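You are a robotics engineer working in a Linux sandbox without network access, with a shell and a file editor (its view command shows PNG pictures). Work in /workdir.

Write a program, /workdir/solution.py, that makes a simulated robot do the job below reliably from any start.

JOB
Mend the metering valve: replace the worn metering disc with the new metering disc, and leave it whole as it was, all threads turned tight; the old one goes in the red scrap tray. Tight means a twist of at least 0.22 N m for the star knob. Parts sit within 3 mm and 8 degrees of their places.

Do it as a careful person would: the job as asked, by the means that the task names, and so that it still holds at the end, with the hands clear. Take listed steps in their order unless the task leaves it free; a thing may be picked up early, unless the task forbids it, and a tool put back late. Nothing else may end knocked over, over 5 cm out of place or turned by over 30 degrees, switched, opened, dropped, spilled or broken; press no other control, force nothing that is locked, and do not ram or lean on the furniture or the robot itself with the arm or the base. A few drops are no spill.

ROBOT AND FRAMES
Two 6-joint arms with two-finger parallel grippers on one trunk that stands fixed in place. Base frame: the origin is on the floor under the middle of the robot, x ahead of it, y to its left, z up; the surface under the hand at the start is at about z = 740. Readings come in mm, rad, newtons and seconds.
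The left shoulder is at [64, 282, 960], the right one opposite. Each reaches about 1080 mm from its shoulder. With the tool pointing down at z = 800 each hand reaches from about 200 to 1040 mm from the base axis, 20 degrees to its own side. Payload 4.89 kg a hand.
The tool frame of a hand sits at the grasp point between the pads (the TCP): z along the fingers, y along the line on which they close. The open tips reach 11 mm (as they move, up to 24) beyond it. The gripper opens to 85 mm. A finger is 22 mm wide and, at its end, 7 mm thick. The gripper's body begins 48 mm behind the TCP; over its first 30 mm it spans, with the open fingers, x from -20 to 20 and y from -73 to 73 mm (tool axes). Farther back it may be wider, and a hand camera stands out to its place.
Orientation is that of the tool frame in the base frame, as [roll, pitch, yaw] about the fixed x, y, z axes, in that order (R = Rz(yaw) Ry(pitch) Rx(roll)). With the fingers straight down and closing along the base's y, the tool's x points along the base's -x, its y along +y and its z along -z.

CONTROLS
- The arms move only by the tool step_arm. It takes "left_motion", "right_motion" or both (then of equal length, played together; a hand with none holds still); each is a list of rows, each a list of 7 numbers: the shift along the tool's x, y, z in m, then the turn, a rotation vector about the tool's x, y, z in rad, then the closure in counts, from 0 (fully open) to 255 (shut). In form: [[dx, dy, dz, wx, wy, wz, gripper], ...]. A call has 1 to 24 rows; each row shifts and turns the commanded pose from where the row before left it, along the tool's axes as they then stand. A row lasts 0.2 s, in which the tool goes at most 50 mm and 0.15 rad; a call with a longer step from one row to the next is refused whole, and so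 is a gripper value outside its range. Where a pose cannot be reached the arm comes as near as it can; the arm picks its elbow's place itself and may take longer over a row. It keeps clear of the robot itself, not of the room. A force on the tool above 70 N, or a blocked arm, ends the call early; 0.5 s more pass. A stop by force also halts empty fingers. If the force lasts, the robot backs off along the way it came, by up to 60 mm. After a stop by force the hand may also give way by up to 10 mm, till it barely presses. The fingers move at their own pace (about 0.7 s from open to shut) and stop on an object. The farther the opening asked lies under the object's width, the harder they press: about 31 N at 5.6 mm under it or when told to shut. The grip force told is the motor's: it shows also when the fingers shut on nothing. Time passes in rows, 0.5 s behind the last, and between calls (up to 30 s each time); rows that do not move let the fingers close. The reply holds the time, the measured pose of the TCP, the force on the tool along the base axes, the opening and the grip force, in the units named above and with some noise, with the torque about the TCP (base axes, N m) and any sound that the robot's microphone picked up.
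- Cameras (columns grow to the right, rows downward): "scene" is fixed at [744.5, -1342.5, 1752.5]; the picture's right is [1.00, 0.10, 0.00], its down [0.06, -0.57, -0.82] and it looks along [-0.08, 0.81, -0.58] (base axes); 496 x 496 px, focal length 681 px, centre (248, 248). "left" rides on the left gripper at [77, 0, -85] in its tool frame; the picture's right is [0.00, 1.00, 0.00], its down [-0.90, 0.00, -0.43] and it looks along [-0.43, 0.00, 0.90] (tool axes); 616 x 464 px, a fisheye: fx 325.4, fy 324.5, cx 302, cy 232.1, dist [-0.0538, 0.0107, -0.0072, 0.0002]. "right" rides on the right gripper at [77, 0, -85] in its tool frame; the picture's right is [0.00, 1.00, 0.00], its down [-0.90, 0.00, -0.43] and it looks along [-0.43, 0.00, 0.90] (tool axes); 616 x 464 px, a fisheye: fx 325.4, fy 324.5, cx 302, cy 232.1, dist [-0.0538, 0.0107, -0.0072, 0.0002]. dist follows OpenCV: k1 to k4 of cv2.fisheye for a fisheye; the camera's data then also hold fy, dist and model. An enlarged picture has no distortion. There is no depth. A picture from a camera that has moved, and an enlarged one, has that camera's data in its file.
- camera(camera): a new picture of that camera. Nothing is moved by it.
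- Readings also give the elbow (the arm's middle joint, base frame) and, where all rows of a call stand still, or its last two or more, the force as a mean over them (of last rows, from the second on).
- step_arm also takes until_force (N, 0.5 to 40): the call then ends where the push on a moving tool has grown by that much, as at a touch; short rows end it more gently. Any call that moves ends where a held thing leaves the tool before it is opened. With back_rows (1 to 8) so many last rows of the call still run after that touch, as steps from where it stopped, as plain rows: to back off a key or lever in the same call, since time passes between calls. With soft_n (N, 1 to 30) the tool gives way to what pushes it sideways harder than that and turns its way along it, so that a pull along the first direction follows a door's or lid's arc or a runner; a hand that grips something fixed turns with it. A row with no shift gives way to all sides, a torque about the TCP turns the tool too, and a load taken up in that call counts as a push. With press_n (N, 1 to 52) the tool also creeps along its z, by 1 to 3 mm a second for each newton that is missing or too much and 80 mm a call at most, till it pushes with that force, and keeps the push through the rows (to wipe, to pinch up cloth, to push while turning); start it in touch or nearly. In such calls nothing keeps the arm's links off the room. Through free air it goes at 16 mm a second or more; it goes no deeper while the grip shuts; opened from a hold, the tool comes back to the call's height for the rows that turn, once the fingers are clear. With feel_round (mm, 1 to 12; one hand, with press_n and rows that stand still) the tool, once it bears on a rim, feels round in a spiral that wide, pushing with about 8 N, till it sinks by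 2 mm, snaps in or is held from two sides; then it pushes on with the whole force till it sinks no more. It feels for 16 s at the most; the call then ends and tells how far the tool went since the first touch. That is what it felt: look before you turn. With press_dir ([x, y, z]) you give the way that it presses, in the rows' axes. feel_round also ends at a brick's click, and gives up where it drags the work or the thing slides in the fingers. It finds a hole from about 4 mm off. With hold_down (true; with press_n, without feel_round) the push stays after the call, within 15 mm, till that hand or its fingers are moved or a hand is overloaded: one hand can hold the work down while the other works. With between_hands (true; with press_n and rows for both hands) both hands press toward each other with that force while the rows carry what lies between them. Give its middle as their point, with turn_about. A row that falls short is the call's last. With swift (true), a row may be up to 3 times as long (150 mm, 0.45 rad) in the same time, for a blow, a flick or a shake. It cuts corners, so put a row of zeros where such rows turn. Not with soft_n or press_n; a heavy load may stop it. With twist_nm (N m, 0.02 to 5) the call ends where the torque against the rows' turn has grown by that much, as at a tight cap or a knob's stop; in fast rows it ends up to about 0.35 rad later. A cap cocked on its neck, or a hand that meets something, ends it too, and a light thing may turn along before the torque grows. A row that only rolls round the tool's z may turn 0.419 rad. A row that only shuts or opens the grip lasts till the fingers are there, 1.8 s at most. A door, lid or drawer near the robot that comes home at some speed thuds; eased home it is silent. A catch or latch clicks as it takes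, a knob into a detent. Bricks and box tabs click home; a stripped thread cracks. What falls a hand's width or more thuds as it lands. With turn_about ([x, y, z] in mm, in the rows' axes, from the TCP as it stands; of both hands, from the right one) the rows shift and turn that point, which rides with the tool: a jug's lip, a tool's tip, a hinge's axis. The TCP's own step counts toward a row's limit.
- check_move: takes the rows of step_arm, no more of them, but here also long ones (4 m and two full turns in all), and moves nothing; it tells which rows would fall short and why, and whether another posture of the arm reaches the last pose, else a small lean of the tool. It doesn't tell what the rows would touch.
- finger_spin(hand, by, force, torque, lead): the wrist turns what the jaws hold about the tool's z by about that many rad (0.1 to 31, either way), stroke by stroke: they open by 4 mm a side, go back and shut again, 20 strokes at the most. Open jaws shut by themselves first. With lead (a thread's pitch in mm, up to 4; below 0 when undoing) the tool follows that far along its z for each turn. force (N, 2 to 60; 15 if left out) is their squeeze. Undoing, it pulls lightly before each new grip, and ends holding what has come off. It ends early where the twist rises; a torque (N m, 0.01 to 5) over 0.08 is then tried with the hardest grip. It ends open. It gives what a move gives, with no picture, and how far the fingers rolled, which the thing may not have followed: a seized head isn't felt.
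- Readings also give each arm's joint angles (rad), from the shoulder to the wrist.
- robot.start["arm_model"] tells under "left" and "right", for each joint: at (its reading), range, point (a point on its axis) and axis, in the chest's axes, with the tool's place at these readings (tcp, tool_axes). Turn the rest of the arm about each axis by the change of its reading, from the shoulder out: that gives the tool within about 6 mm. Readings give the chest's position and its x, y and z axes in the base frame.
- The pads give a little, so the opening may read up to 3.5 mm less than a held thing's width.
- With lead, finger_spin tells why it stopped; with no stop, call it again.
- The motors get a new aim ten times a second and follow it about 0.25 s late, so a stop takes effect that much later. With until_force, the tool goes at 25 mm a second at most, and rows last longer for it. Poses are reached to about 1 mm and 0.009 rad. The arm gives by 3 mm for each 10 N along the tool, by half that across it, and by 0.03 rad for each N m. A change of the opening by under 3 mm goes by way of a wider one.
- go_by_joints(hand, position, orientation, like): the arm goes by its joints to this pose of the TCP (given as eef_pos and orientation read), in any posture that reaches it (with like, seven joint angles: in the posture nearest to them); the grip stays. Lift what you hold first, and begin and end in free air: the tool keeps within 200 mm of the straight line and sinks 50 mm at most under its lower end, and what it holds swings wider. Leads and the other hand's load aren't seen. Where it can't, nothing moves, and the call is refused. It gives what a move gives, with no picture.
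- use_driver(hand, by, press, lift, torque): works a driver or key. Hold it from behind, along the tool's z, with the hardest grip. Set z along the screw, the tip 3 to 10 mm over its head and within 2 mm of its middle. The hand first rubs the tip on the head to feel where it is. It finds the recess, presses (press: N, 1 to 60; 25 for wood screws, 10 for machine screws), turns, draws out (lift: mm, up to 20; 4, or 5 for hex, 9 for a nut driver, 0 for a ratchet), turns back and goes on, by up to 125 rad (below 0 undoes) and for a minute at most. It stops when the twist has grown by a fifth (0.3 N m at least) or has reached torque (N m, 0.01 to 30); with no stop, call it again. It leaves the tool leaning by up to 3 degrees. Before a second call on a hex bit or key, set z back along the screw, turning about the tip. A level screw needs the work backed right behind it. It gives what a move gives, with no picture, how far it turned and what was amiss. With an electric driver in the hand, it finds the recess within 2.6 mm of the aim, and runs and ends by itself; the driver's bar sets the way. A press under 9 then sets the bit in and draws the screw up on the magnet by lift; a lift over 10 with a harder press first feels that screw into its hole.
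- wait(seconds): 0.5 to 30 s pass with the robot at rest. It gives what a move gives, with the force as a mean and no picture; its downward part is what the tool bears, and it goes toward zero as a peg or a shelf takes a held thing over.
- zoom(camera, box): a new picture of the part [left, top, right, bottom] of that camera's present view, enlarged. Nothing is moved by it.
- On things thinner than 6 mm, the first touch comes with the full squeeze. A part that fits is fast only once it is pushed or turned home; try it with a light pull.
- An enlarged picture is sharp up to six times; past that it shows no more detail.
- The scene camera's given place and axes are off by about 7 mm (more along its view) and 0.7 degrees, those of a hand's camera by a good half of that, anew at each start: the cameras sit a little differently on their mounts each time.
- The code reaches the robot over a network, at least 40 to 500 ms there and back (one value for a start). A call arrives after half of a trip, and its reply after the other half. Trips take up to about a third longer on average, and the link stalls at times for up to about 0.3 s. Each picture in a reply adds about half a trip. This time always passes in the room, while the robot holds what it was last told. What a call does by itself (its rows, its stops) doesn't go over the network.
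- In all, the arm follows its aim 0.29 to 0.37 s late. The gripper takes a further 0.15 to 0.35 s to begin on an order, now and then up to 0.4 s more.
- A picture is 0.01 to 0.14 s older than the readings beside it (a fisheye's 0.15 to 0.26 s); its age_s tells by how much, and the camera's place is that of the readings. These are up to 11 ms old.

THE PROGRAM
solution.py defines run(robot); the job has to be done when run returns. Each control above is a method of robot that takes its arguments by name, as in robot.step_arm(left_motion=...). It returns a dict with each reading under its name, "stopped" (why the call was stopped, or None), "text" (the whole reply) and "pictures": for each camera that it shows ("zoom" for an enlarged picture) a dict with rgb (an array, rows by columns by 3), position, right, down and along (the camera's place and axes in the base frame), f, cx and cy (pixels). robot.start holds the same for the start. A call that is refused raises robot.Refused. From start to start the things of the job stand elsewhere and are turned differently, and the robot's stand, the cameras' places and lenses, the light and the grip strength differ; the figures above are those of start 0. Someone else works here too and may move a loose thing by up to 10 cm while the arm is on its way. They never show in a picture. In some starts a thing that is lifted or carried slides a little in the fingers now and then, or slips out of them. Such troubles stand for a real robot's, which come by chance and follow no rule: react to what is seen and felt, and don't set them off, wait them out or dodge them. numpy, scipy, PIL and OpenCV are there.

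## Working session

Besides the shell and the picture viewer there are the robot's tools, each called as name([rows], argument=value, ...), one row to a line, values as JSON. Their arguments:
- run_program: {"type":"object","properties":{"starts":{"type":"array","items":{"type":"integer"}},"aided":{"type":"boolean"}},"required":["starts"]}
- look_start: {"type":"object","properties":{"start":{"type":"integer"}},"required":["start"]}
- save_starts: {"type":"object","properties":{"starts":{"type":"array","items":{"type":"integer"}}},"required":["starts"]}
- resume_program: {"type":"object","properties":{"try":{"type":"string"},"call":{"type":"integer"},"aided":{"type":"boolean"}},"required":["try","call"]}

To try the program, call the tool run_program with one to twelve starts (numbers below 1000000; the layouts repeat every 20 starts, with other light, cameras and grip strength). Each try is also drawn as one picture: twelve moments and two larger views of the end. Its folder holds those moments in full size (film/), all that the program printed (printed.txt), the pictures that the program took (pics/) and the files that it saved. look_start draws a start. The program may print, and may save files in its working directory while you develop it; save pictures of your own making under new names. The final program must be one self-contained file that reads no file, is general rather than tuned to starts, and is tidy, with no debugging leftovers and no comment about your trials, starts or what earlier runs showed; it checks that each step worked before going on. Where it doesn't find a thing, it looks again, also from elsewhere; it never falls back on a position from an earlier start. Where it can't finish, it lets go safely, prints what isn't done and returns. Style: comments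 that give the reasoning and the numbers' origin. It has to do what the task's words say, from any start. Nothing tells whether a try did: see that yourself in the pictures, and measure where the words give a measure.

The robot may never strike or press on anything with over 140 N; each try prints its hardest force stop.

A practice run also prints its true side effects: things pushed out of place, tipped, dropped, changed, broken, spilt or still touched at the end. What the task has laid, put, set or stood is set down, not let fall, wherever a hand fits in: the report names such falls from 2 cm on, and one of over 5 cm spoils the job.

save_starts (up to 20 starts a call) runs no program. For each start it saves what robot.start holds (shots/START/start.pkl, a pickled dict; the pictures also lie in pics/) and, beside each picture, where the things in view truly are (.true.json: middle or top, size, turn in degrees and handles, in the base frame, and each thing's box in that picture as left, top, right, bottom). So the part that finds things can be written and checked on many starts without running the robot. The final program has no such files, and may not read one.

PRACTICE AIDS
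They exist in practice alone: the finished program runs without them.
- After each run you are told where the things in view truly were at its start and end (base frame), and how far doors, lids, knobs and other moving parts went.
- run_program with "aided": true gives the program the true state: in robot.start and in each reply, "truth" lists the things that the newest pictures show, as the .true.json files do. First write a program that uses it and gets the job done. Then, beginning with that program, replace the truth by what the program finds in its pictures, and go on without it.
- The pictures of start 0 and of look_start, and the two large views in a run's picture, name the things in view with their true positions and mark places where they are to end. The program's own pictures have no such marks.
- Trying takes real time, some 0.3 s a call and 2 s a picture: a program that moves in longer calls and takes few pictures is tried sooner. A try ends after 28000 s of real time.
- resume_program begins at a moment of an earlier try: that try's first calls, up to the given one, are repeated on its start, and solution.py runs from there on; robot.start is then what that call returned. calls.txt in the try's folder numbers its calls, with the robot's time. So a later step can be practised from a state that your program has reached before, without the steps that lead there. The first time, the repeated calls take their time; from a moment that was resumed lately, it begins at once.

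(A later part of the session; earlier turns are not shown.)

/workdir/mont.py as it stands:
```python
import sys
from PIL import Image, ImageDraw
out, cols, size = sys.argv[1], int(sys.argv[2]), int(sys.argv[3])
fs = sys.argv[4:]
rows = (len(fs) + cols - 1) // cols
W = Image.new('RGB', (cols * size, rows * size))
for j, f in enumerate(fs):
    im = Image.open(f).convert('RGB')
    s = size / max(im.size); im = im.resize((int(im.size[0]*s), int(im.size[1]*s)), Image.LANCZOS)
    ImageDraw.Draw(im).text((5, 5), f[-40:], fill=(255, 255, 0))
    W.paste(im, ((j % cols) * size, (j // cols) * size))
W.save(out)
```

```bash
cd /workdir; cat dev/p1_shapes.py; cat dev/hooks.py dev/drops.py dev/build.py dev/edit.py
```

```text
"""Replace the worn metering disc of a metering valve and close the valve again.

Each thing is known by its shape and found by laying its edges over a hand camera's pictures.
Each step is one loop: look where the part is, stop if it is where it belongs, else grip it and
take it there. So a part that was moved, slid in the fingers or fell is simply found anew.
Lengths are in mm and angles in rad; a pose is a 4x4 matrix, in the base frame unless said.
"""
import functools
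import itertools
from collections import namedtuple

import cv2
import numpy as np
from numpy.linalg import inv, norm
from scipy import ndimage
from scipy.optimize import least_squares
from scipy.spatial import ConvexHull
from scipy.spatial.transform import Rotation

UP = np.array([0.0, 0.0, 1.0])
DEG = np.pi / 180
TURN = 2 * np.pi
TABLE = 740  # the table's height as the task gives it; the calibration checks it


class Mishap(Exception):
    """A step went wrong in a way that a new look and a new attempt may mend."""


class Slip(Mishap):
    """The held part has left the fingers."""


class OutOfReach(Mishap):
    """This arm has no clear way to the pose that is needed."""


class Unfinished(Exception):
    """The job cannot go on."""


# ---------------------------------------------------------------------------------------- poses

def pose(position=(0, 0, 0), turn=(0, 0, 0)):
    frame = np.eye(4)
    frame[:3, :3] = Rotation.from_rotvec(turn).as_matrix()
    frame[:3, 3] = position
    return frame


FLIP = pose(turn=(0, np.pi, 0))  # the tool with its fingers down, closing along y


def standing(position, yaw):
    return pose(position, UP * yaw)


def fingers_down(position, yaw, lean=0.0):
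    """A tool pose; a lean above zero tips the fingers away from the hand camera's side."""
    return standing(position, yaw) @ FLIP @ pose(turn=(0, -lean, 0))


def placed(frame, points):
    return np.asarray(points, float) @ frame[:3, :3].T + frame[:3, 3]


def raised(frame, by):
    return pose(UP * by) @ frame


def turn_of(frame):
    return Rotation.from_matrix(frame[:3, :3]).as_rotvec()


def yaw_of(frame):
    return np.arctan2(frame[1, 0], frame[0, 0])


def tilt_of(frame):
    return np.arccos(np.clip(frame[2, 2], -1, 1))


def wrapped(angle, period=TURN):
    return (angle + period / 2) % period - period / 2


def swing_and_yaw(tool):
    """A tool's attitude as a turn about the vertical, followed by a swing out of it."""
    swing = np.cross(tool[:3, 2], UP) / np.sinc(tilt_of(tool @ FLIP) / np.pi)
    return swing, yaw_of(pose(turn=-swing) @ tool @ FLIP)


def span(half, step):
    return step * np.arange(-round(half / step), round(half / step) + 1)


def grid(*axes):
    return np.stack(np.meshgrid(*axes, indexing='ij'), -1).reshape(-1, len(axes)).astype(float)


# --------------------------------------------------------------------------------------- shapes

def ring(radius, z, centre=(0, 0), count=None):
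    """A level circle as rows of point and direction."""
    count = count or int(np.clip(2 * radius, 8, 48))
    angle = np.arange(count) * TURN / count
    cos, sin, zero = np.cos(angle), np.sin(angle), np.zeros(count)
    return np.column_stack([centre[0] + radius * cos, centre[1] + radius * sin, zero + z,
                            -sin, cos, zero])


def line(start, end, spacing):
    """A straight edge as rows of point and direction."""
    way = np.subtract(end, start)
    count = max(2, round(norm(way) / spacing))
    points = start + np.outer((np.arange(count) + 0.5) / count, way)
    return np.hstack([points, np.tile(way / norm(way), (count, 1))])


def outline(corners, spacing):
    corners = np.asarray(corners, float)
    return np.vstack([line(a, b, spacing) for a, b in zip(corners, np.roll(corners, 1, 0))])


def oblong(xs, ys, z):
    return [(xs[0], ys[0], z), (xs[1], ys[0], z), (xs[1], ys[1], z), (xs[0], ys[1], z)]


class Solid:
    """A convex body: its faces' planes, and points on its skin at about the given spacing."""

    def __init__(self, corners, spacing=5):
        corners = np.asarray(corners, float)
        self.corners = corners
        self.planes = np.unique(ConvexHull(corners).equations.round(6), axis=0)
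        low, high = corners.min(0), corners.max(0)
        points = grid(*[np.linspace(a, b, int((b - a) / spacing) + 2) for a, b in zip(low, high)])
        gap = self.gap(points)
        self.skin = np.vstack([corners, points[(gap < 0.01) & (gap > -spacing / 2)]])
        self.middle, self.radius = (low + high) / 2, norm(high - low) / 2

    def gap(self, points):
        """Distance of the points (a little less off an edge); below zero inside."""
        return (points @ self.planes[:, :3].T + self.planes[:, 3]).max(-1)

    def hides(self, points, eye):
        """Whether it stands between eye and points; shrunk by 0.2 so its own edges show."""
        near = points @ self.planes[:, :3].T + self.planes[:, 3] + 0.2
        far = self.planes[:, :3] @ eye + self.planes[:, 3] + 0.2
        crossing = near / np.where(near == far, 1e-9, near - far)
        enters = np.where(near > far, crossing, 0).max(1)
        leaves = np.where(near <= far, crossing, 1).min(1)
        return np.maximum(enters, 0) < np.minimum(leaves, 1)


def block(xs, ys, zs, spacing=5):
    return Solid(grid(xs, ys, zs), spacing)


def turned(profile, centre=(0, 0)):
    """A round body from the (radius, z) corners of its profile."""
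    return Solid(np.vstack([ring(radius, z, centre)[:, :3] for radius, z in profile]))


def tube(radii, zs):
    """A round wall, in twelve convex pieces."""
    corners = np.array([ring(radius, z, count=12)[:, :3] for radius, z in grid(radii, zs)])
    return [Solid(corners[:, [k - 1, k]].reshape(-1, 3)) for k in range(12)]


# Colours as ratios, so that the light's strength drops out. The blue has b/r 1.5 to 3, the brown
# g/b about 1.7, the red r/g 1.6 and more; a camera's cast changes these by about a twentieth.
def blue(r, g, b):
    return b > 1.35 * r


def brown(r, g, b):
    return (g > 1.2 * b) & (r > g)


def red(r, g, b):
    return (r > 1.4 * g) & (g < 1.3 * b)


def colourless(r, g, b):
    return np.maximum(r, b) < 1.3 * np.minimum(r, b) + 8


# Where to grip: the point between the pads, the width there, and the step in which the pads'
# line may be turned about the part's axis. Only a part's first grip fits into the valve.
Grip = namedtuple('Grip', 'centre width step')


class Thing:
    """A shape in its own frame: the origin under its axis, z up.

    rings: edges that stay the same as it spins; marks: the others, which repeat after period;
    shade: +1 or -1 if it is lighter or darker than the table; seat: its height in the valve;
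    wall: points round the foot and round the top of a side on which it can lie.
    """

    def __init__(self, name, solids, rings=(), marks=(), period=TURN, colour=colourless, shade=0,
                 grips=(), seat=None, wall=None):
        self.name, self.solids, self.period, self.wall = name, solids, period, wall
        self.colour, self.shade, self.grips, self.seat = colour, shade, grips, seat
        self.rings = np.vstack([np.empty((0, 6)), *rings])
        self.edges = np.vstack([self.rings, *marks])
        self.skin = np.vstack([solid.skin for solid in solids])
        self.core = solids[0].middle + 0.75 * (solids[0].skin - solids[0].middle)
        self.height = self.skin[:, 2].max()
        self.middle = UP * self.height / 2
        self.radius = norm(self.skin[:, :2], axis=1).max()

    def flanks(self, eye):
        """The two lines along its wall that bound its outline; they count the more, the more it
        is seen from the side, where all other edges run one way and would match any stripes."""
        if self.wall is None:
            return []
        feet, tops = self.wall
        bearing = np.angle((feet[:, :2] - eye[:2]) @ [1, 1j] / (-eye[:2] @ [1, 1j]))
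        spacing = 0.2 * (norm(eye) / norm(eye[:2])) ** 4
        return [line(feet[k], tops[k], spacing) for k in (bearing.argmin(), bearing.argmax())]


# All sizes below were measured on enlarged pictures from several sides, to about 0.3 mm.
# The valve's x axis points from the stud to the guide pin, away from its label.
STUD_TOP = 95
PITCH = 1.25       # of the stud's M8 thread
THREAD_START = 84.5  # height of the knob's foot where it meets the thread: six turns over its seat

VALVE = Thing(
    'valve',
    [block((-60, 65), (-74.5, 74.5), (0, 10), 10), turned([(42, 10), (42, 36)]),
     *tube((33, 43), (36, 50)), turned([(5, 36), (4, STUD_TOP)]),
     turned([(3, 10), (3, 66)], (50, 0)), block((-8, 8), (-70, -40), (10, 36))],
    rings=[ring(41.2, 52), ring(32, 52), ring(3, STUD_TOP)],
    marks=[outline(oblong((-59.5, 64.3), (-74, 74), 10), 5),
           outline(oblong((-58.2, -46), (-50, 50), 10), 4), ring(2, 66, (50, 0)),
           *[ring(4.6, 11, screw) for screw in grid((-47.7, 53.3), (-63, 63))]],
    colour=blue)

COVER_PLATE = [(42, 0.5), (42, 6), (41.2, 6.8)]
COVER_BOSS = [(22, 6.8), (22, 24), (21, 25)]
PRONGS = [(-8.8, -3.9), (3.9, 8.8)]
COVER = Thing(
    'valve cover',
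    [turned(COVER_PLATE), turned(COVER_BOSS), turned([(7, 6.8), (7, 20)], (-32, 0)),
     *[block((41, 57), ys, (0, 6.8)) for ys in PRONGS]],
    rings=[*[ring(*corner) for corner in COVER_PLATE + COVER_BOSS], ring(5.3, 25), ring(15.2, 0)],
    marks=[ring(7, 20, (-32, 0), 20),
           *[outline(oblong((42, 57), ys, z), 2.5) for ys in PRONGS for z in (0, 6.8)]],
    colour=blue, seat=52,
    grips=[Grip((0, 0, 16), 44, 15 * DEG), Grip((50, 0, 3.4), 17.6, np.pi)])


def star(z):
    """The knob's six points and the six notches between them."""
    return np.where(np.arange(12)[:, None] % 2, ring(16.1, z, count=12),
                    ring(20.1, z, count=12))[:, :3]


KNOB = Thing(
    'star knob',
    [turned([(17.4, 7), (17.4, 21)]), turned([(9.5, 0), (9.5, 7)]),
     *[Solid(np.vstack([star(z)[[k - 1, k, k + 1]] for z in (7, 21)])) for k in range(0, 12, 2)]],
    rings=[ring(4.4, 21, count=12), ring(4.4, 0, count=12), ring(9.5, 0.3)],
    marks=[outline(star(21), 2), outline(star(7), 2)],
    period=60 * DEG, shade=-1, seat=77, wall=(star(8), star(20)),
    grips=[Grip((0, 0, 14), 39, 30 * DEG)])

# The valve as it stands at first; the knob may point any way, so only its round edges count.
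CLOSED_VALVE = Thing(
    'valve',
    VALVE.solids + [Solid(solid.corners + UP * part.seat)
                    for part in (COVER, KNOB) for solid in part.solids[:3]],
    marks=[VALVE.edges, COVER.edges + [0, 0, COVER.seat, 0, 0, 0],
           KNOB.rings + [0, 0, KNOB.seat, 0, 0, 0]],
    colour=blue)

DISC_FLANGE = [(29.2, 0), (30, 0.8), (30, 13.2), (29.2, 14)]
DISC_HUB = [(14, 14), (14, 31), (13, 32)]


def disc(name, **looks):
    return Thing(
        name, [turned(DISC_FLANGE), turned(DISC_HUB)],
        rings=[*[ring(*corner) for corner in DISC_FLANGE + DISC_HUB], ring(5.3, 32), ring(5.3, 0)],
        marks=[ring(3.5, 14.3, pocket[:2]) for pocket in ring(22.2, 0, count=8)],
        period=45 * DEG, seat=36, wall=[ring(30, z)[:, :3] for z in (1, 13)],
        grips=[Grip((0, 0, 23), 28, 15 * DEG), Grip((0, 0, 7), 60, 15 * DEG)], **looks)


NEW = disc('new metering disc', shade=1)
WORN = disc('worn metering disc', colour=brown)

TRAY_FLOOR = 4
TRAY_INSIDE = np.array([52, 62])  # half of the inner width and length
TRAY = Thing(
    'scrap tray',
    [block((-55, 55), (-65, 65), (0, TRAY_FLOOR), 10),
     *[block((52 * side, 54.5 * side), (-64, 64), (0, 22), 10) for side in (-1, 1)],
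     *[block((-54, 54), (62 * side, 64.5 * side), (0, 22), 10) for side in (-1, 1)]],
    marks=[outline(oblong((-52, 52), (-62, 62), 22), 6),
           outline(oblong((-54.5, 54.5), (-64.5, 64.5), 22), 6)],
    period=np.pi, colour=red)


def on_board(corners):
    """From (height on the board, sideways, 0) to the leaflet's frame: it leans back by 30 deg."""
    return placed(pose((0, 0, 4), (0, -60 * DEG, 0)), corners)


# Only an obstacle: an A3 board on a stand, found by its rim, its grid and its one dark square.
LEAFLET = Thing(
    'leaflet',
    [Solid(np.vstack([on_board(oblong((0, 300), (-210, 210), 0)),
                      oblong((0, 190), (-210, 210), 0)]), 30)],
    marks=[outline(on_board(oblong(heights, sides, 0)), 12) for heights, sides in [
        ((0, 300), (-210, 210)), ((139, 268), (-200, 200)), ((8, 268), (-67, 67)),
        ((14, 117), (-196, -73))]],
    colour=None)


def tip_reach(opening):
    """How far the finger tips stand beyond the TCP: they swing on links of 57 mm."""
    return 24 - 57 + np.sqrt(57 ** 2 - ((opening - 12) / 2) ** 2)


@functools.lru_cache(None)
def gripper(opening):
    """Pads, finger links and body in the tool frame, with a little to spare behind the pads."""
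    tip, half = tip_reach(opening), opening / 2
    solids = [block((-38, 38), (-45, 45), (-240, -62), 20)]
    for side in (-1, 1):
        def level(x, inner, outer, z):
            return oblong((-x, x), (side * inner, side * outer), z)
        solids += [
            Solid(level(11, half, half + 7.5, tip) + level(11, half, half + 17, tip - 38), 4),
            Solid(level(15, half, half + 27, tip - 36) + level(20, 10, half + 33, -78), 10)]
    return Thing('gripper', solids)


# The hand camera and the box opposite it, with 10 mm to spare; they take room but hide nothing.
FITTINGS = np.vstack([block((40, 105), (-28, 28), (-130, -65), 15).skin,
                      block((-65, -38), (-35, 35), (-160, -75), 15).skin])


def without(scene, thing):
    """A scene is a dict from thing to pose. The valve in it also gives the table's height."""
    return {other: frame for other, frame in scene.items() if other is not thing}


def gaps(scene, points, limit=100):
    """Each point's distance from the nearest thing, up to limit; below zero inside."""
    least = np.full(len(points), float(limit))
    for thing, frame in scene.items():
        local = placed(inv(frame), points)
        for solid in thing.solids:
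            near = norm(local - solid.middle, axis=1) < solid.radius + limit
            least[near] = np.minimum(least[near], solid.gap(local[near]))
    return least


def clearance(scene, points, limit=30):
    """The points' least distance from the things and the table, up to limit."""
    return min(gaps(scene, points, limit).min(), points[:, 2].min() - scene[VALVE][2, 3])


def in_sight(scene, points, eye):
    """Which points no thing hides from the eye."""
    seen = np.ones(len(points), bool)
    for thing, frame in scene.items():
        local, local_eye = placed(inv(frame), points), placed(inv(frame), eye)
        for solid in thing.solids:
            seen[seen] = ~solid.hides(local[seen], local_eye)
    return seen


# ---- development hooks (never in the final build) ----
import pickle as _pk, time as _tm, traceback as _tb, os as _os
_LOG = []; _REC = []; _T = {'t': 0, 'truth': {}, 'n': 0, 'v': 0}
_say = print; _CAP = 1300
def log(*a):
    s = ' '.join(str(x) for x in a)
    with open('log.txt', 'a') as f: f.write(f"[{_T['n']:3d} {_T['t']:6.1f}] {s}\n")
def print(*a):
    log('PRINT', *a); _say(f"[{_T['n']}]", *a)
def _f(x, n=1): return str(np.round(np.asarray(x, float), n).tolist()).replace(' ', '')
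def _p(F): return f"{_f(F[:3,3])} tilt {tilt_of(F)/DEG:.1f} yaw {yaw_of(F)/DEG:.1f}"
_NAMES = {'scrap tray': 'red scrap tray', 'leaflet': 'valve leaflet'}
def _truth(th):
    t = _T['truth'].get(_NAMES.get(th.name, th.name))
    return f" | true c {t.get('centre')} z {t.get('foot_top_z')} tilt {t.get('tilt')} yaw {t.get('yaw')}" if t else ''
class _Spy:
    def __init__(s, robot): s._r = robot; s.start = robot.start; s.Refused = robot.Refused; _REC.append(('start', None, s._pack(robot.start)))
    def _pack(s, r):
        r = dict(r)
        if r.get('pictures'):
            r['pictures'] = {k: {**p, 'rgb': cv2.imencode('.png', np.asarray(p['rgb']))[1]} for k, p in r['pictures'].items()}
        return r
    def __getattr__(s, name):
        def call(**k):
            if _T['t'] - _T.setdefault('t0', s.start['t']) > _CAP or _tm.time() - _T.setdefault('r0', _tm.time()) > 2.2 * _CAP: raise RuntimeError('dev cap')
            r = getattr(s._r, name)(**k); _T['n'] += 1; _T['t'] = r.get('t', _T['t']); _REC.append((name, k, s._pack(r)))
            t = r.get('truth')
            if t:
                t = t.get('things', t) if isinstance(t, dict) else t
                _T['truth'].update({x['name']: x for x in t})
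            if name == 'step_arm':
                side = 'left' if 'left_motion' in k else 'right'; rows = k[side + '_motion']
                g = {a: b for a, b in k.items() if 'motion' not in a}
                extra = [l for l in r['text'].split('\n') if l.startswith(('heard', 'stops so far'))]
                log(f"    {side[0]} {len(rows):2d}r c{rows[-1][6]} {g or ''} p{_f(r[side+'_eef_pos'])} q6 {r[side+'_joint angles'][-1]:.2f} w{r[side+'_grip_width']} f{_f(r.get(side+'_mean force', r[side+'_ft_force']))} tq{_f(r[side+'_wrist_torque'],2)}", (r['stopped'] or '')[:90], *extra)
            elif name == 'check_move' and 'fall short' in r['text']: log('    check:', r['text'][:170].replace('\n', ' '))
            return r
        return call
def _draw(view, th, fr, others):
    im = view.rgb.copy(); e = view.seen_edges(th.edges, fr, {**others, th: fr}); miss = view.match(e, fr)[1]
    for (u, v), m in zip(view.pixels(placed(fr, e[:, :3])), miss): cv2.circle(im, (int(u * 16), int(v * 16)), 20, (0, 255, 0) if m < 0.8 else (255, 0, 255), -1, cv2.LINE_AA, 4)
    return im
def _wrap_fit(name, get):
    fn = globals()[name]
    def w(*a, **k):
        t0 = _tm.time(); _T['depth'] = _T.get('depth', 0) + 1
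        try: fit = fn(*a, **k)
        finally: _T['depth'] -= 1
        th, views, others = get(*a)
        if _T['depth'] == 0 or name in ('fit_lying', 'fit_on_stud'):
            tag = ''
            if _T['depth'] == 0:
                _T['v'] += 1; tag = f"fit{_T['v']:03d}"; _os.makedirs('fits', exist_ok=True)
                cv2.imwrite(f'fits/{tag}.jpg', np.hstack([_draw(v, th, fit.pose, others) for v in views])[..., ::-1])
            log(' ' * _T['depth'], name, tag, th.name, f'{fit.score:.2f}', _p(fit.pose), f'mid {_f(placed(fit.pose, th.middle))}', f'{_tm.time()-t0:.1f}s', _truth(th))
        return fit
    globals()[name] = w
_wrap_fit('fit_loose', lambda th, foot, views, others, *a: (th, views, others))
_wrap_fit('fit_standing', lambda th, foot, views, others, *a: (th, views, others))
_wrap_fit('fit_lying', lambda th, foot, views, others, *a: (th, views, others))
_wrap_fit('fit_on_stud', lambda th, views, others: (th, views, others))
_wrap_fit('best_fit', lambda th, fr, views, others, *a: (th, views, others))
_wrap_fit('fit_held', lambda th, e, tool, view, others: (th, [view], others))
_wrap_fit('fit_valve', lambda r, view, m: (VALVE, [view], m))
_wrap_fit('fit_leaflet', lambda view, o: (LEAFLET, [view], o))
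def _wrap(cls, name, after=None):
    fn = getattr(cls, name)
    def w(self, *a, **k):
        log('>', name, *[x.name for x in a if isinstance(x, Thing)])
        r = fn(self, *a, **k)
        if after: log('<', name, after(self, r))
        return r
    setattr(cls, name, w)
for _n in ('survey', 'search', 'find', 'bring', 'get_clear', 'change_hands', 'let_go', 'lift', 'set_down', 'lay_aside', 'discard', 'put_on_stud', 'unscrew', 'fasten', 'tighten'):
    if hasattr(Job, _n): _wrap(Job, _n)
_h = lambda s, r: f"hold {_f(s.hand.hold.pose[:3,3])} axis {_f(s.hand.hold.pose[:3,2],3)} grip {s.hand.hold.grip.width} tool tilt {tilt_of(s.hand.pose@FLIP)/DEG:.0f}"
_wrap(Job, 'grip', _h); _wrap(Job, 'measure_hold', _h)
_wrap(Job, 'calibrate', lambda s, r: f"{s.hand.side} mount {_f(s.hand.mount[:3,3])} {_f(turn_of(s.hand.mount)/DEG,2)} valve {_p(s.valve)}")
_wrap(Job, 'slide_down', lambda s, r: f"{r} part at {_f(placed(inv(s.valve), s.hand.load[s.hand.hold.part][:3,3]))}")
_wrap(Job, 'nudge', lambda s, r: f'{r:.3f} w {s.hand.opening}')
_run = run
def run(robot):
    t0 = _tm.time()
    try: _run(_Spy(robot))
    except Exception: log(_tb.format_exc()); _say(_tb.format_exc()[-900:])
    _pk.dump(_REC, open('rec.pkl', 'wb')); _say(f"calls {_T['n']} sim {_T['t']:.0f}s real {_tm.time()-t0:.0f}s")


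# ---- forced drops and undo-twist test (dev only) ----
_CAP = 2100
_D = {'armed': False, 'first': True}
_bring = Job.bring
def _b(self, part, *a):
    _D['armed'] = True
    _D.setdefault('rng', np.random.default_rng(int(abs(self.hand.robot.start['left_eef_pos'][0]) * 1000 + abs(self.hand.robot.start['right_eef_pos'][1]) * 10)))
    return _bring(self, part, *a)
Job.bring = _b
_play = Hand.play
def _pl(self, rows, **guard):
    far = sum(norm(r[:3]) for r in rows) > 0.09
    if not (_D['armed'] and self.hold and far and not guard): return _play(self, rows, **guard)
    _D['armed'] = False; rows = rows[:MAX_ROWS]
    k = int(_D['rng'].integers(0, max(1, len(rows) - 4)))
    m = self.motion(rows); key = next(iter(m))
    for r in m[key][k:]: r[6] = round(255 * (1 - (self.opening + 12) / OPEN))
    log('FORCED DROP', self.hold.part.name, 'row', k, 'of', len(rows))
    self.read(self.robot.step_arm(**m)); self.told_opening = -1
    return _play(self, [STILL] * 3)
Hand.play = _pl
def _undo(self):
    tw = []
    for _ in range(9):
        self.hand.turn(-3 * DEG, 0); tw.append(round(float(self.hand.twist), 2))
    print('undo twists', tw)
_unscrew = Job.unscrew
def _u(self):
    return _unscrew(self)
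Job.unscrew = _u
_work = Job.work
def _w(self):
    _work(self); self.grip(KNOB); _undo(self); self.let_go()

import sys
src=''.join(open(f'/workdir/dev/{n}.py').read() for n in ('p1_shapes',))+'\n\n'+''.join(open(f'/workdir/dev/{n}.py').read() for n in ('p2_vision','p3_hand','p4_job'))
for extra in sys.argv[1:]: src+=open(f'/workdir/dev/{extra}.py').read()
compile(src,'solution.py','exec'); open('/workdir/solution.py','w').write(src); print(len(src.splitlines()),'lines')
def sub(f,a,b,n=1):
    s=open(f).read(); assert s.count(a)>=1,(f,a); open(f,'w').write(s.replace(a,b,n))
def between(f,a,b,new):
    s=open(f).read(); i=s.index(a); j=s.index(b,i); open(f,'w').write(s[:i]+new+s[j:])
p1,p2,p3,p4=[f'/workdir/dev/{n}.py' for n in ('p1_shapes','p2_vision','p3_hand','p4_job')]
```

```bash
cd /workdir; grep -n "FORCED\|PRINT" runs/024_start53/log.txt | head -40; echo; grep -n "FORCED\|PRINT" runs/024_start17/log.txt | head -30; echo;  grep -n "FORCED\|PRINT" runs/024_start51/log.txt | head -30
```

```text
82:[ 71  174.9] FORCED DROP star knob row 5 of 12
85:[ 73  181.6] PRINT The star knob slipped out of the fingers; trying again.
143:[114  275.8] FORCED DROP valve cover row 4 of 14
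146:[116  282.9] PRINT The valve cover slipped out of the fingers; trying again.
164:[130  330.5] PRINT The valve cover is no longer where it was; trying again.
182:[144  378.6] PRINT The valve cover is no longer where it was; trying again.
200:[158  427.7] PRINT The valve cover is no longer where it was; trying again.
218:[172  475.3] PRINT The valve cover is no longer where it was; trying again.
236:[186  527.0] PRINT The valve cover is no longer where it was; trying again.
254:[200  578.5] PRINT The valve cover is no longer where it was; trying again.
272:[214  628.1] PRINT The valve cover is no longer where it was; trying again.
290:[228  677.8] PRINT The valve cover is no longer where it was; trying again.
308:[242  724.5] PRINT The valve cover is no longer where it was; trying again.
326:[256  772.6] PRINT The valve cover is no longer where it was; trying again.
344:[270  819.3] PRINT The valve cover is no longer where it was; trying again.
345:[270  819.3] PRINT Giving up: 12 attempts did not bring the valve cover to its place. Not done: take the cover off; put the worn disc in the scrap tray; put the new disc in; put the cover on; turn the star knob tight; see that the worn disc is still in the tray

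90:[ 84  204.0] FORCED DROP star knob row 3 of 12
93:[ 86  210.4] PRINT The star knob slipped out of the fingers; trying again.
170:[143  343.2] FORCED DROP valve cover row 2 of 14
173:[145  349.6] PRINT The valve cover slipped out of the fingers; trying again.
222:[171  459.6] PRINT Giving up: the valve cover is nowhere to be seen. Not done: take the cover off; put the worn disc in the scrap tray; put the new disc in; put the cover on; turn the star knob tight; see that the worn disc is still in the tray

98:[ 78  168.5] FORCED DROP star knob row 0 of 11
101:[ 80  174.3] PRINT The star knob slipped out of the fingers; trying again.
126:[ 96  203.8] PRINT The fingers met something on their way to the star knob; trying again.
138:[107  222.1] PRINT The fingers met something on their way to the star knob; trying again.
150:[118  240.4] PRINT The fingers met something on their way to the star knob; trying again.
162:[129  258.7] PRINT The fingers met something on their way to the star knob; trying again.
174:[140  276.9] PRINT The fingers met something on their way to the star knob; trying again.
186:[151  294.9] PRINT The fingers met something on their way to the star knob; trying again.
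198:[162  313.4] PRINT The fingers met something on their way to the star knob; trying again.
210:[173  331.7] PRINT The fingers met something on their way to the star knob; trying again.
222:[184  350.0] PRINT The fingers met something on their way to the star knob; trying again.
234:[195  368.7] PRINT The fingers met something on their way to the star knob; trying again.
246:[206  387.2] PRINT The fingers met something on their way to the star knob; trying again.
247:[206  387.2] PRINT Giving up: 12 attempts did not bring the star knob to its place. Not done: take the star knob off; take the cover off; put the worn disc in the scrap tray; put the new disc in; put the cover on; turn the star knob tight; see that the worn disc is still in the tray
```

```bash
cd /workdir; sed -n 140,184p runs/024_start53/log.txt | cut -c1-260; echo; sed -n 168,222p runs/024_start17/log.txt | cut -c1-230
```

```text
[112  271.7] > lay_aside
[112  271.7] > lift
[113  275.8]     r 15r c255 {'until_force': 15} p[599.3,77.4,881.1] q6 -0.22 w44.0 f[0.4,0.0,-1.5] tq[-0.02,0.02,-0.01] 
[114  275.8] FORCED DROP valve cover row 4 of 14
[115  280.2]     r 14r c87  p[452.6,-7.2,811.2] q6 -0.21 w56.5 f[-0.3,-0.1,-0.1] tq[-0.01,-0.02,-0.02] 
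[116  282.9]     r  4r c255  p[452.6,-7.1,811.2] q6 -0.21 w0.0 f[0.0,-0.0,0.0] tq[-0.02,-0.03,0.02] 
[116  282.9] PRINT The valve cover slipped out of the fingers; trying again.
[116  282.9] > get_clear
[116  282.9] > let_go
[117  285.4]     r  7r c255  p[452.5,-8.3,865.6] q6 -0.21 w0.0 f[-0.2,-0.1,0.4] tq[0.0,-0.02,-0.03] 
[117  285.4] > find valve cover
[117  285.4] > search valve cover
[119  290.9]     r 15r c0  p[568.3,41.9,1041.2] q6 -0.26 w84.8 f[0.2,-0.1,0.2] tq[0.0,0.03,-0.04] 
[120  290.9]  fit_leaflet fit039 leaflet 0.74 [678.7,197.6,741.1] tilt 0.3 yaw 38.5 mid [679.2,197.0,873.0] 1.7s  | true c [753.0, 260.0, 873.0] z [740.0, 1005.0] tilt 0 yaw -52.0
[120  290.9]  fit_standing fit040 valve cover 0.22 [419.8,19.8,740.0] tilt 0.0 yaw -168.6 mid [419.8,19.8,752.5] 0.5s  | true c [406.0, -2.0, 752.0] z [740.0, 765.0] tilt 180 yaw -68.0
[121  290.9]   fit_lying  valve cover 0.80 [413.5,0.9,764.7] tilt 177.3 yaw -136.8 mid [413.2,0.5,752.2] 6.4s  | true c [406.0, -2.0, 752.0] z [740.0, 765.0] tilt 180 yaw -68.0
[121  290.9]  fit_loose fit041 valve cover 0.80 [413.5,0.9,764.7] tilt 177.3 yaw -136.8 mid [413.2,0.5,752.2] 7.0s  | true c [406.0, -2.0, 752.0] z [740.0, 765.0] tilt 180 yaw -68.0
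[123  304.8]     r 16r c0  p[387.4,-8.7,891.2] q6 0.30 w84.8 f[0.0,-0.1,0.1] tq[-0.01,0.0,-0.01] 
[126  309.6]     r 12r c0  p[402.1,-26.7,890.8] q6 -0.64 w84.8 f[0.2,0.0,0.1] tq[0.01,0.02,0.0] 
[127  309.6]   fit_lying  valve cover 0.96 [413.1,0.5,764.9] tilt 179.3 yaw -158.2 mid [413.0,0.4,752.4] 19.9s  | true c [406.0, -2.0, 752.0] z [740.0, 765.0] tilt 180 yaw -68.0
[127  309.6]  fit_loose fit042 valve cover 0.96 [413.1,0.5,764.9] tilt 179.3 yaw -158.2 mid [413.0,0.4,752.4] 21.7s  | true c [406.0, -2.0, 752.0] z [740.0, 765.0] tilt 180 yaw -68.0
[127  309.6] > grip valve cover
[129  330.5]     r 17r c160  p[324.0,-34.1,809.6] q6 0.34 w31.3 f[0.0,-0.2,0.6] tq[0.01,0.03,0.0] 
[130  330.5]  best_fit fit043 valve cover 0.28 [413.2,0.6,765.4] tilt 179.9 yaw -158.6 mid [413.3,0.6,752.9] 0.1s  | true c [406.0, -2.0, 752.0] z [740.0, 765.0] tilt 180 yaw -68.0
[130  330.5] PRINT The valve cover is no longer where it was; trying again.
[130  330.5] > get_clear
[130  330.5] > let_go
[131  333.9]     r  7r c160  p[292.2,-46.3,865.2] q6 0.38 w31.3 f[0.1,0.2,-0.1] tq[0.02,0.01,0.02] 
[131  333.9] > find valve cover
[131  333.9] > search valve cover
[133  340.6]     r 21r c0  p[566.8,43.5,1041.9] q6 -0.26 w85.2 f[0.1,0.4,0.0] tq[0.01,-0.01,0.0] 
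[134  340.6]  fit_leaflet fit044 leaflet 0.73 [677.6,200.0,740.2] tilt 0.4 yaw 37.9 mid [677.0,200.7,872.1] 1.4s  | true c [753.0, 260.0, 873.0] z [740.0, 1005.0] tilt 0 yaw -52.0
[134  340.6]  fit_standing fit045 valve cover 0.48 [410.6,3.4,740.0] tilt 0.0 yaw -155.4 mid [410.6,3.4,752.5] 0.5s  | true c [406.0, -2.0, 752.0] z [740.0, 765.0] tilt 180 yaw -68.0
[135  340.6]   fit_lying  valve cover 0.81 [413.5,0.9,764.1] tilt 178.3 yaw -120.9 mid [413.2,0.7,751.6] 4.7s  | true c [406.0, -2.0, 752.0] z [740.0, 765.0] tilt 180 yaw -68.0
[135  340.6]  fit_loose fit046 valve cover 0.81 [413.5,0.9,764.1] tilt 178.3 yaw -120.9 mid [413.2,0.7,751.6] 5.4s  | true c [406.0, -2.0, 752.0] z [740.0, 765.0] tilt 180 yaw -68.0
[137  353.2]     r 16r c0  p[387.5,-7.7,890.2] q6 0.31 w85.2 f[-0.2,0.1,-0.1] tq[-0.04,0.0,-0.01] 
[140  357.9]     r 12r c0  p[401.8,-27.8,889.1] q6 -0.64 w85.2 f[0.2,-0.2,0.1] tq[0.0,-0.02,-0.03] 
[141  357.9]   fit_lying  valve cover 0.97 [412.8,0.6,764.6] tilt 179.5 yaw -158.2 mid [412.7,0.5,752.1] 22.6s  | true c [406.0, -2.0, 752.0] z [740.0, 765.0] tilt 180 yaw -68.0
[141  357.9]  fit_loose fit047 valve cover 0.97 [412.8,0.6,764.6] tilt 179.5 yaw -158.2 mid [412.7,0.5,752.1] 26.3s  | true c [406.0, -2.0, 752.0] z [740.0, 765.0] tilt 180 yaw -68.0
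[141  357.9] > grip valve cover
[143  378.6]     r 17r c160  p[325.4,-35.5,809.8] q6 0.32 w31.4 f[-0.2,-0.0,0.7] tq[0.0,-0.03,0.02] 
[144  378.6]  best_fit fit048 valve cover 0.21 [413.1,0.7,765.5] tilt 179.9 yaw -158.5 mid [413.2,0.6,753.0] 0.1s  | true c [406.0, -2.0, 752.0] z [740.0, 765.0] tilt 180 yaw -68.0
[144  378.6] PRINT The valve cover is no longer where it was; trying again.
[144  378.6] > get_clear
[144  378.6] > let_go

[141  339.2] > lift
[142  343.2]     r 15r c255 {'until_force': 15} p[430.9,-22.7,878.9] q6 0.58 w44.1 f[0.9,-0.4,-1.9] tq[-0.01,-0.02,0.0] 
[143  343.2] FORCED DROP valve cover row 2 of 14
[144  347.3]     r 14r c87  p[267.9,24.0,812.0] q6 0.86 w56.3 f[-0.0,0.7,-0.2] tq[0.03,0.01,0.0] 
[145  349.6]     r  4r c255  p[268.0,24.0,812.0] q6 0.86 w0.0 f[-0.1,-0.2,-0.1] tq[-0.05,-0.01,-0.01] 
[145  349.6] PRINT The valve cover slipped out of the fingers; trying again.
[145  349.6] > get_clear
[145  349.6] > let_go
[146  352.0]     r  7r c255  p[266.5,25.9,863.2] q6 0.87 w0.0 f[0.2,0.1,0.2] tq[0.0,0.02,0.01] 
[146  352.0] > find valve cover
[146  352.0] > search valve cover
[148  357.0]     r 15r c0  p[379.4,-22.2,1042.2] q6 0.68 w85.1 f[-0.1,-0.1,0.3] tq[-0.03,0.02,0.01] 
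[149  357.0]  fit_leaflet fit037 leaflet 0.67 [573.2,-25.4,742.0] tilt 0.7 yaw 1.3 mid [573.1,-27.0,873.9] 1.0s  | true c [669.0, -20.0, 873.0] z [740.0, 1005.0] tilt 0 yaw -89.0
[150  357.0]   fit_lying  valve cover 0.43 [238.1,7.9,760.8] tilt 178.0 yaw -126.1 mid [238.2,7.5,748.3] 5.9s  | true c [230.0, 7.0, 752.0] z [740.0, 765.0] tilt 180 yaw -92.0
[150  357.0]  fit_loose fit038 valve cover 0.43 [238.1,7.9,760.8] tilt 178.0 yaw -126.1 mid [238.2,7.5,748.3] 6.9s  | true c [230.0, 7.0, 752.0] z [740.0, 765.0] tilt 180 yaw -92.0
[151  357.0]   fit_on_stud  valve cover 0.00 [431.1,-20.6,785.6] tilt 0.4 yaw -111.0 mid [431.2,-20.6,798.1] 0.5s  | true c [230.0, 7.0, 752.0] z [740.0, 765.0] tilt 180 yaw -92.0
[151  357.0]   fit_lying  valve cover 0.01 [403.4,-13.2,829.5] tilt 135.2 yaw -110.5 mid [407.6,-21.0,820.7] 15.9s  | true c [230.0, 7.0, 752.0] z [740.0, 765.0] tilt 180 yaw -92.0
[151  357.0]  fit_loose fit039 valve cover 0.01 [403.4,-13.2,829.5] tilt 135.2 yaw -110.5 mid [407.6,-21.0,820.7] 18.6s  | true c [230.0, 7.0, 752.0] z [740.0, 765.0] tilt 180 yaw -92.0
[153  382.0]     r 14r c0  p[386.4,71.4,1073.1] q6 -0.03 w85.1 f[0.2,0.2,0.3] tq[-0.03,-0.03,0.0] 
[154  382.0]  fit_leaflet fit040 leaflet 0.78 [572.9,-24.3,742.4] tilt 0.5 yaw 1.2 mid [573.2,-25.5,874.3] 1.8s  | true c [669.0, -20.0, 873.0] z [740.0, 1005.0] tilt 0 yaw -89.0
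[154  382.0]  fit_standing fit041 valve cover 0.35 [235.2,6.4,740.0] tilt 0.0 yaw 176.9 mid [235.2,6.4,752.5] 1.4s  | true c [230.0, 7.0, 752.0] z [740.0, 765.0] tilt 180 yaw -92.0
[154  382.0]  fit_standing fit042 valve cover 0.12 [81.5,421.8,740.0] tilt 0.0 yaw -155.5 mid [81.5,421.8,752.5] 1.0s  | true c [230.0, 7.0, 752.0] z [740.0, 765.0] tilt 180 yaw -92.0
[155  382.0]   fit_lying  valve cover 0.52 [245.9,8.6,777.5] tilt 153.9 yaw 176.2 mid [241.0,11.2,766.3] 6.2s  | true c [230.0, 7.0, 752.0] z [740.0, 765.0] tilt 180 yaw -92.0
[155  382.0]  fit_loose fit043 valve cover 0.52 [245.9,8.6,777.5] tilt 153.9 yaw 176.2 mid [241.0,11.2,766.3] 7.7s  | true c [230.0, 7.0, 752.0] z [740.0, 765.0] tilt 180 yaw -92.0
[156  382.0]   fit_lying  valve cover 0.40 [236.6,7.9,758.9] tilt 178.9 yaw 177.6 mid [236.4,7.8,746.4] 9.3s  | true c [230.0, 7.0, 752.0] z [740.0, 765.0] tilt 180 yaw -92.0
[156  382.0]  fit_loose fit044 valve cover 0.40 [236.6,7.9,758.9] tilt 178.9 yaw 177.6 mid [236.4,7.8,746.4] 10.6s  | true c [230.0, 7.0, 752.0] z [740.0, 765.0] tilt 180 yaw -92.0
[157  382.0]   fit_lying  valve cover 0.13 [66.6,445.2,761.9] tilt 177.8 yaw -71.7 mid [67.0,445.4,749.4] 6.1s  | true c [230.0, 7.0, 752.0] z [740.0, 765.0] tilt 180 yaw -92.0
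[157  382.0]  fit_loose fit045 valve cover 0.13 [66.6,445.2,761.9] tilt 177.8 yaw -71.7 mid [67.0,445.4,749.4] 7.5s  | true c [230.0, 7.0, 752.0] z [740.0, 765.0] tilt 180 yaw -92.0
[158  382.0]   fit_on_stud  valve cover 0.00 [431.1,-20.8,786.0] tilt 0.4 yaw -100.6 mid [431.2,-20.7,798.5] 0.5s  | true c [230.0, 7.0, 752.0] z [740.0, 765.0] tilt 180 yaw -92.0
[158  382.0]   fit_lying  valve cover 0.00 [424.1,-14.3,806.9] tilt 12.2 yaw -90.1 mid [426.1,-12.6,819.1] 17.9s  | true c [230.0, 7.0, 752.0] z [740.0, 765.0] tilt 180 yaw -92.0
[158  382.0]  fit_loose fit046 valve cover 0.00 [436.1,-29.0,740.0] tilt 0.0 yaw -99.7 mid [436.1,-29.0,752.5] 20.9s  | true c [230.0, 7.0, 752.0] z [740.0, 765.0] tilt 180 yaw -92.0
[160  426.6]     r 22r c0  p[385.4,-110.5,1074.4] q6 1.20 w85.1 f[-0.1,-0.2,0.1] tq[-0.01,0.0,0.03] 
[161  426.6]  fit_leaflet fit047 leaflet 0.77 [573.5,-24.8,742.2] tilt 0.6 yaw 1.2 mid [574.3,-26.0,874.1] 0.9s  | true c [669.0, -20.0, 873.0] z [740.0, 1005.0] tilt 0 yaw -89.0
[161  426.6]  fit_standing fit048 valve cover 0.36 [235.8,9.9,740.0] tilt 0.0 yaw 178.0 mid [235.8,9.9,752.5] 0.6s  | true c [230.0, 7.0, 752.0] z [740.0, 765.0] tilt 180 yaw -92.0
[162  426.6]   fit_lying  valve cover 0.46 [237.9,7.9,759.5] tilt 179.4 yaw 177.8 mid [237.8,7.8,747.0] 5.2s  | true c [230.0, 7.0, 752.0] z [740.0, 765.0] tilt 180 yaw -92.0
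[162  426.6]  fit_loose fit049 valve cover 0.46 [237.9,7.9,759.5] tilt 179.4 yaw 177.8 mid [237.8,7.8,747.0] 5.8s  | true c [230.0, 7.0, 752.0] z [740.0, 765.0] tilt 180 yaw -92.0
[163  426.6]   fit_lying  valve cover 0.46 [238.0,7.9,759.4] tilt 179.4 yaw 177.8 mid [237.9,7.9,746.9] 6.9s  | true c [230.0, 7.0, 752.0] z [740.0, 765.0] tilt 180 yaw -92.0
[163  426.6]  fit_loose fit050 valve cover 0.46 [238.0,7.9,759.4] tilt 179.4 yaw 177.8 mid [237.9,7.9,746.9] 8.2s  | true c [230.0, 7.0, 752.0] z [740.0, 765.0] tilt 180 yaw -92.0
[164  426.6]   fit_on_stud  valve cover 0.00 [431.6,-21.2,786.3] tilt 0.3 yaw -90.9 mid [431.6,-21.1,798.8] 0.5s  | true c [230.0, 7.0, 752.0] z [740.0, 765.0] tilt 180 yaw -92.0
[164  426.6]   fit_lying  valve cover 0.00 [422.8,-23.2,809.4] tilt 16.1 yaw 159.4 mid [421.4,-20.0,821.4] 10.7s  | true c [230.0, 7.0, 752.0] z [740.0, 765.0] tilt 180 yaw -92.0
[164  426.6]  fit_loose fit051 valve cover 0.00 [433.1,-20.0,740.0] tilt 0.0 yaw 178.8 mid [433.1,-20.0,752.5] 13.4s  | true c [230.0, 7.0, 752.0] z [740.0, 765.0] tilt 180 yaw -92.0
[166  459.6]     r 10r c0  p[302.1,-17.6,1083.8] q6 0.62 w85.1 f[-0.4,0.3,0.1] tq[-0.03,-0.01,-0.02] 
[167  459.6]  fit_leaflet fit052 leaflet 0.86 [576.0,-27.4,738.0] tilt 0.1 yaw 0.9 mid [576.0,-27.2,869.9] 0.6s  | true c [669.0, -20.0, 873.0] z [740.0, 1005.0] tilt 0 yaw -89.0
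[167  459.6]  fit_standing fit053 valve cover 0.36 [238.8,5.0,740.0] tilt 0.0 yaw 176.1 mid [238.8,5.0,752.5] 0.6s  | true c [230.0, 7.0, 752.0] z [740.0, 765.0] tilt 180 yaw -92.0
[167  459.6]  fit_standing fit054 valve cover 0.17 [126.1,427.1,740.0] tilt 0.0 yaw -162.6 mid [126.1,427.1,752.5] 0.7s  | true c [230.0, 7.0, 752.0] z [740.0, 765.0] tilt 180 yaw -92.0
[168  459.6]   fit_lying  valve cover 0.48 [238.2,6.3,760.6] tilt 175.4 yaw 177.2 mid [238.9,7.1,748.1] 6.0s  | true c [230.0, 7.0, 752.0] z [740.0, 765.0] tilt 180 yaw -92.0
[168  459.6]  fit_loose fit055 valve cover 0.48 [238.2,6.3,760.6] tilt 175.4 yaw 177.2 mid [238.9,7.1,748.1] 6.8s  | true c [230.0, 7.0, 752.0] z [740.0, 765.0] tilt 180 yaw -92.0
[169  459.6]   fit_lying  valve cover 0.44 [238.3,6.5,759.6] tilt 177.7 yaw 177.4 mid [238.2,7.0,747.1] 9.8s  | true c [230.0, 7.0, 752.0] z [740.0, 765.0] tilt 180 yaw -92.0
[169  459.6]  fit_loose fit056 valve cover 0.44 [238.3,6.5,759.6] tilt 177.7 yaw 177.4 mid [238.2,7.0,747.1] 13.3s  | true c [230.0, 7.0, 752.0] z [740.0, 765.0] tilt 180 yaw -92.0
[170  459.6]   fit_lying  valve cover 0.12 [97.3,449.6,787.8] tilt 129.9 yaw -117.4 mid [93.2,458.2,779.8] 6.0s  | true c [230.0, 7.0, 752.0] z [740.0, 765.0] tilt 180 yaw -92.0
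[170  459.6]  fit_loose fit057 valve cover 0.12 [112.9,424.2,739.2] tilt 3.7 yaw -153.4 mid [112.9,425.0,751.7] 7.1s  | true c [230.0, 7.0, 752.0] z [740.0, 765.0] tilt 180 yaw -92.0
[171  459.6]   fit_on_stud  valve cover 0.00 [431.0,-21.5,785.6] tilt 0.4 yaw -110.1 mid [431.1,-21.5,798.1] 0.5s  | true c [230.0, 7.0, 752.0] z [740.0, 765.0] tilt 180 yaw -92.0
[171  459.6]   fit_lying  valve cover 0.00 [413.9,-19.0,813.1] tilt 15.7 yaw -106.5 mid [412.6,-15.9,825.1] 15.0s  | true c [230.0, 7.0, 752.0] z [740.0, 765.0] tilt 180 yaw -92.0
[171  459.6]  fit_loose fit058 valve cover 0.00 [450.1,-29.0,740.0] tilt 0.0 yaw -99.7 mid [450.1,-29.0,752.5] 19.0s  | true c [230.0, 7.0, 752.0] z [740.0, 765.0] tilt 180 yaw -92.0
[171  459.6] PRINT Giving up: the valve cover is nowhere to be seen. Not done: take the cover off; put the worn disc in the scrap tray; put the new disc in; put the cover on; turn the star knob tight; see that the worn disc is sti
```

```bash
cd /workdir; python mont.py tmp/m1.png 3 460 runs/024_start53/fits/fit041.jpg runs/024_start53/fits/fit042.jpg runs/024_start53/fits/fit043.jpg runs/024_start17/fits/fit038.jpg runs/024_start17/fits/fit044.jpg runs/024_start17/fits/fit055.jpg
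```

```text
(no output)
```

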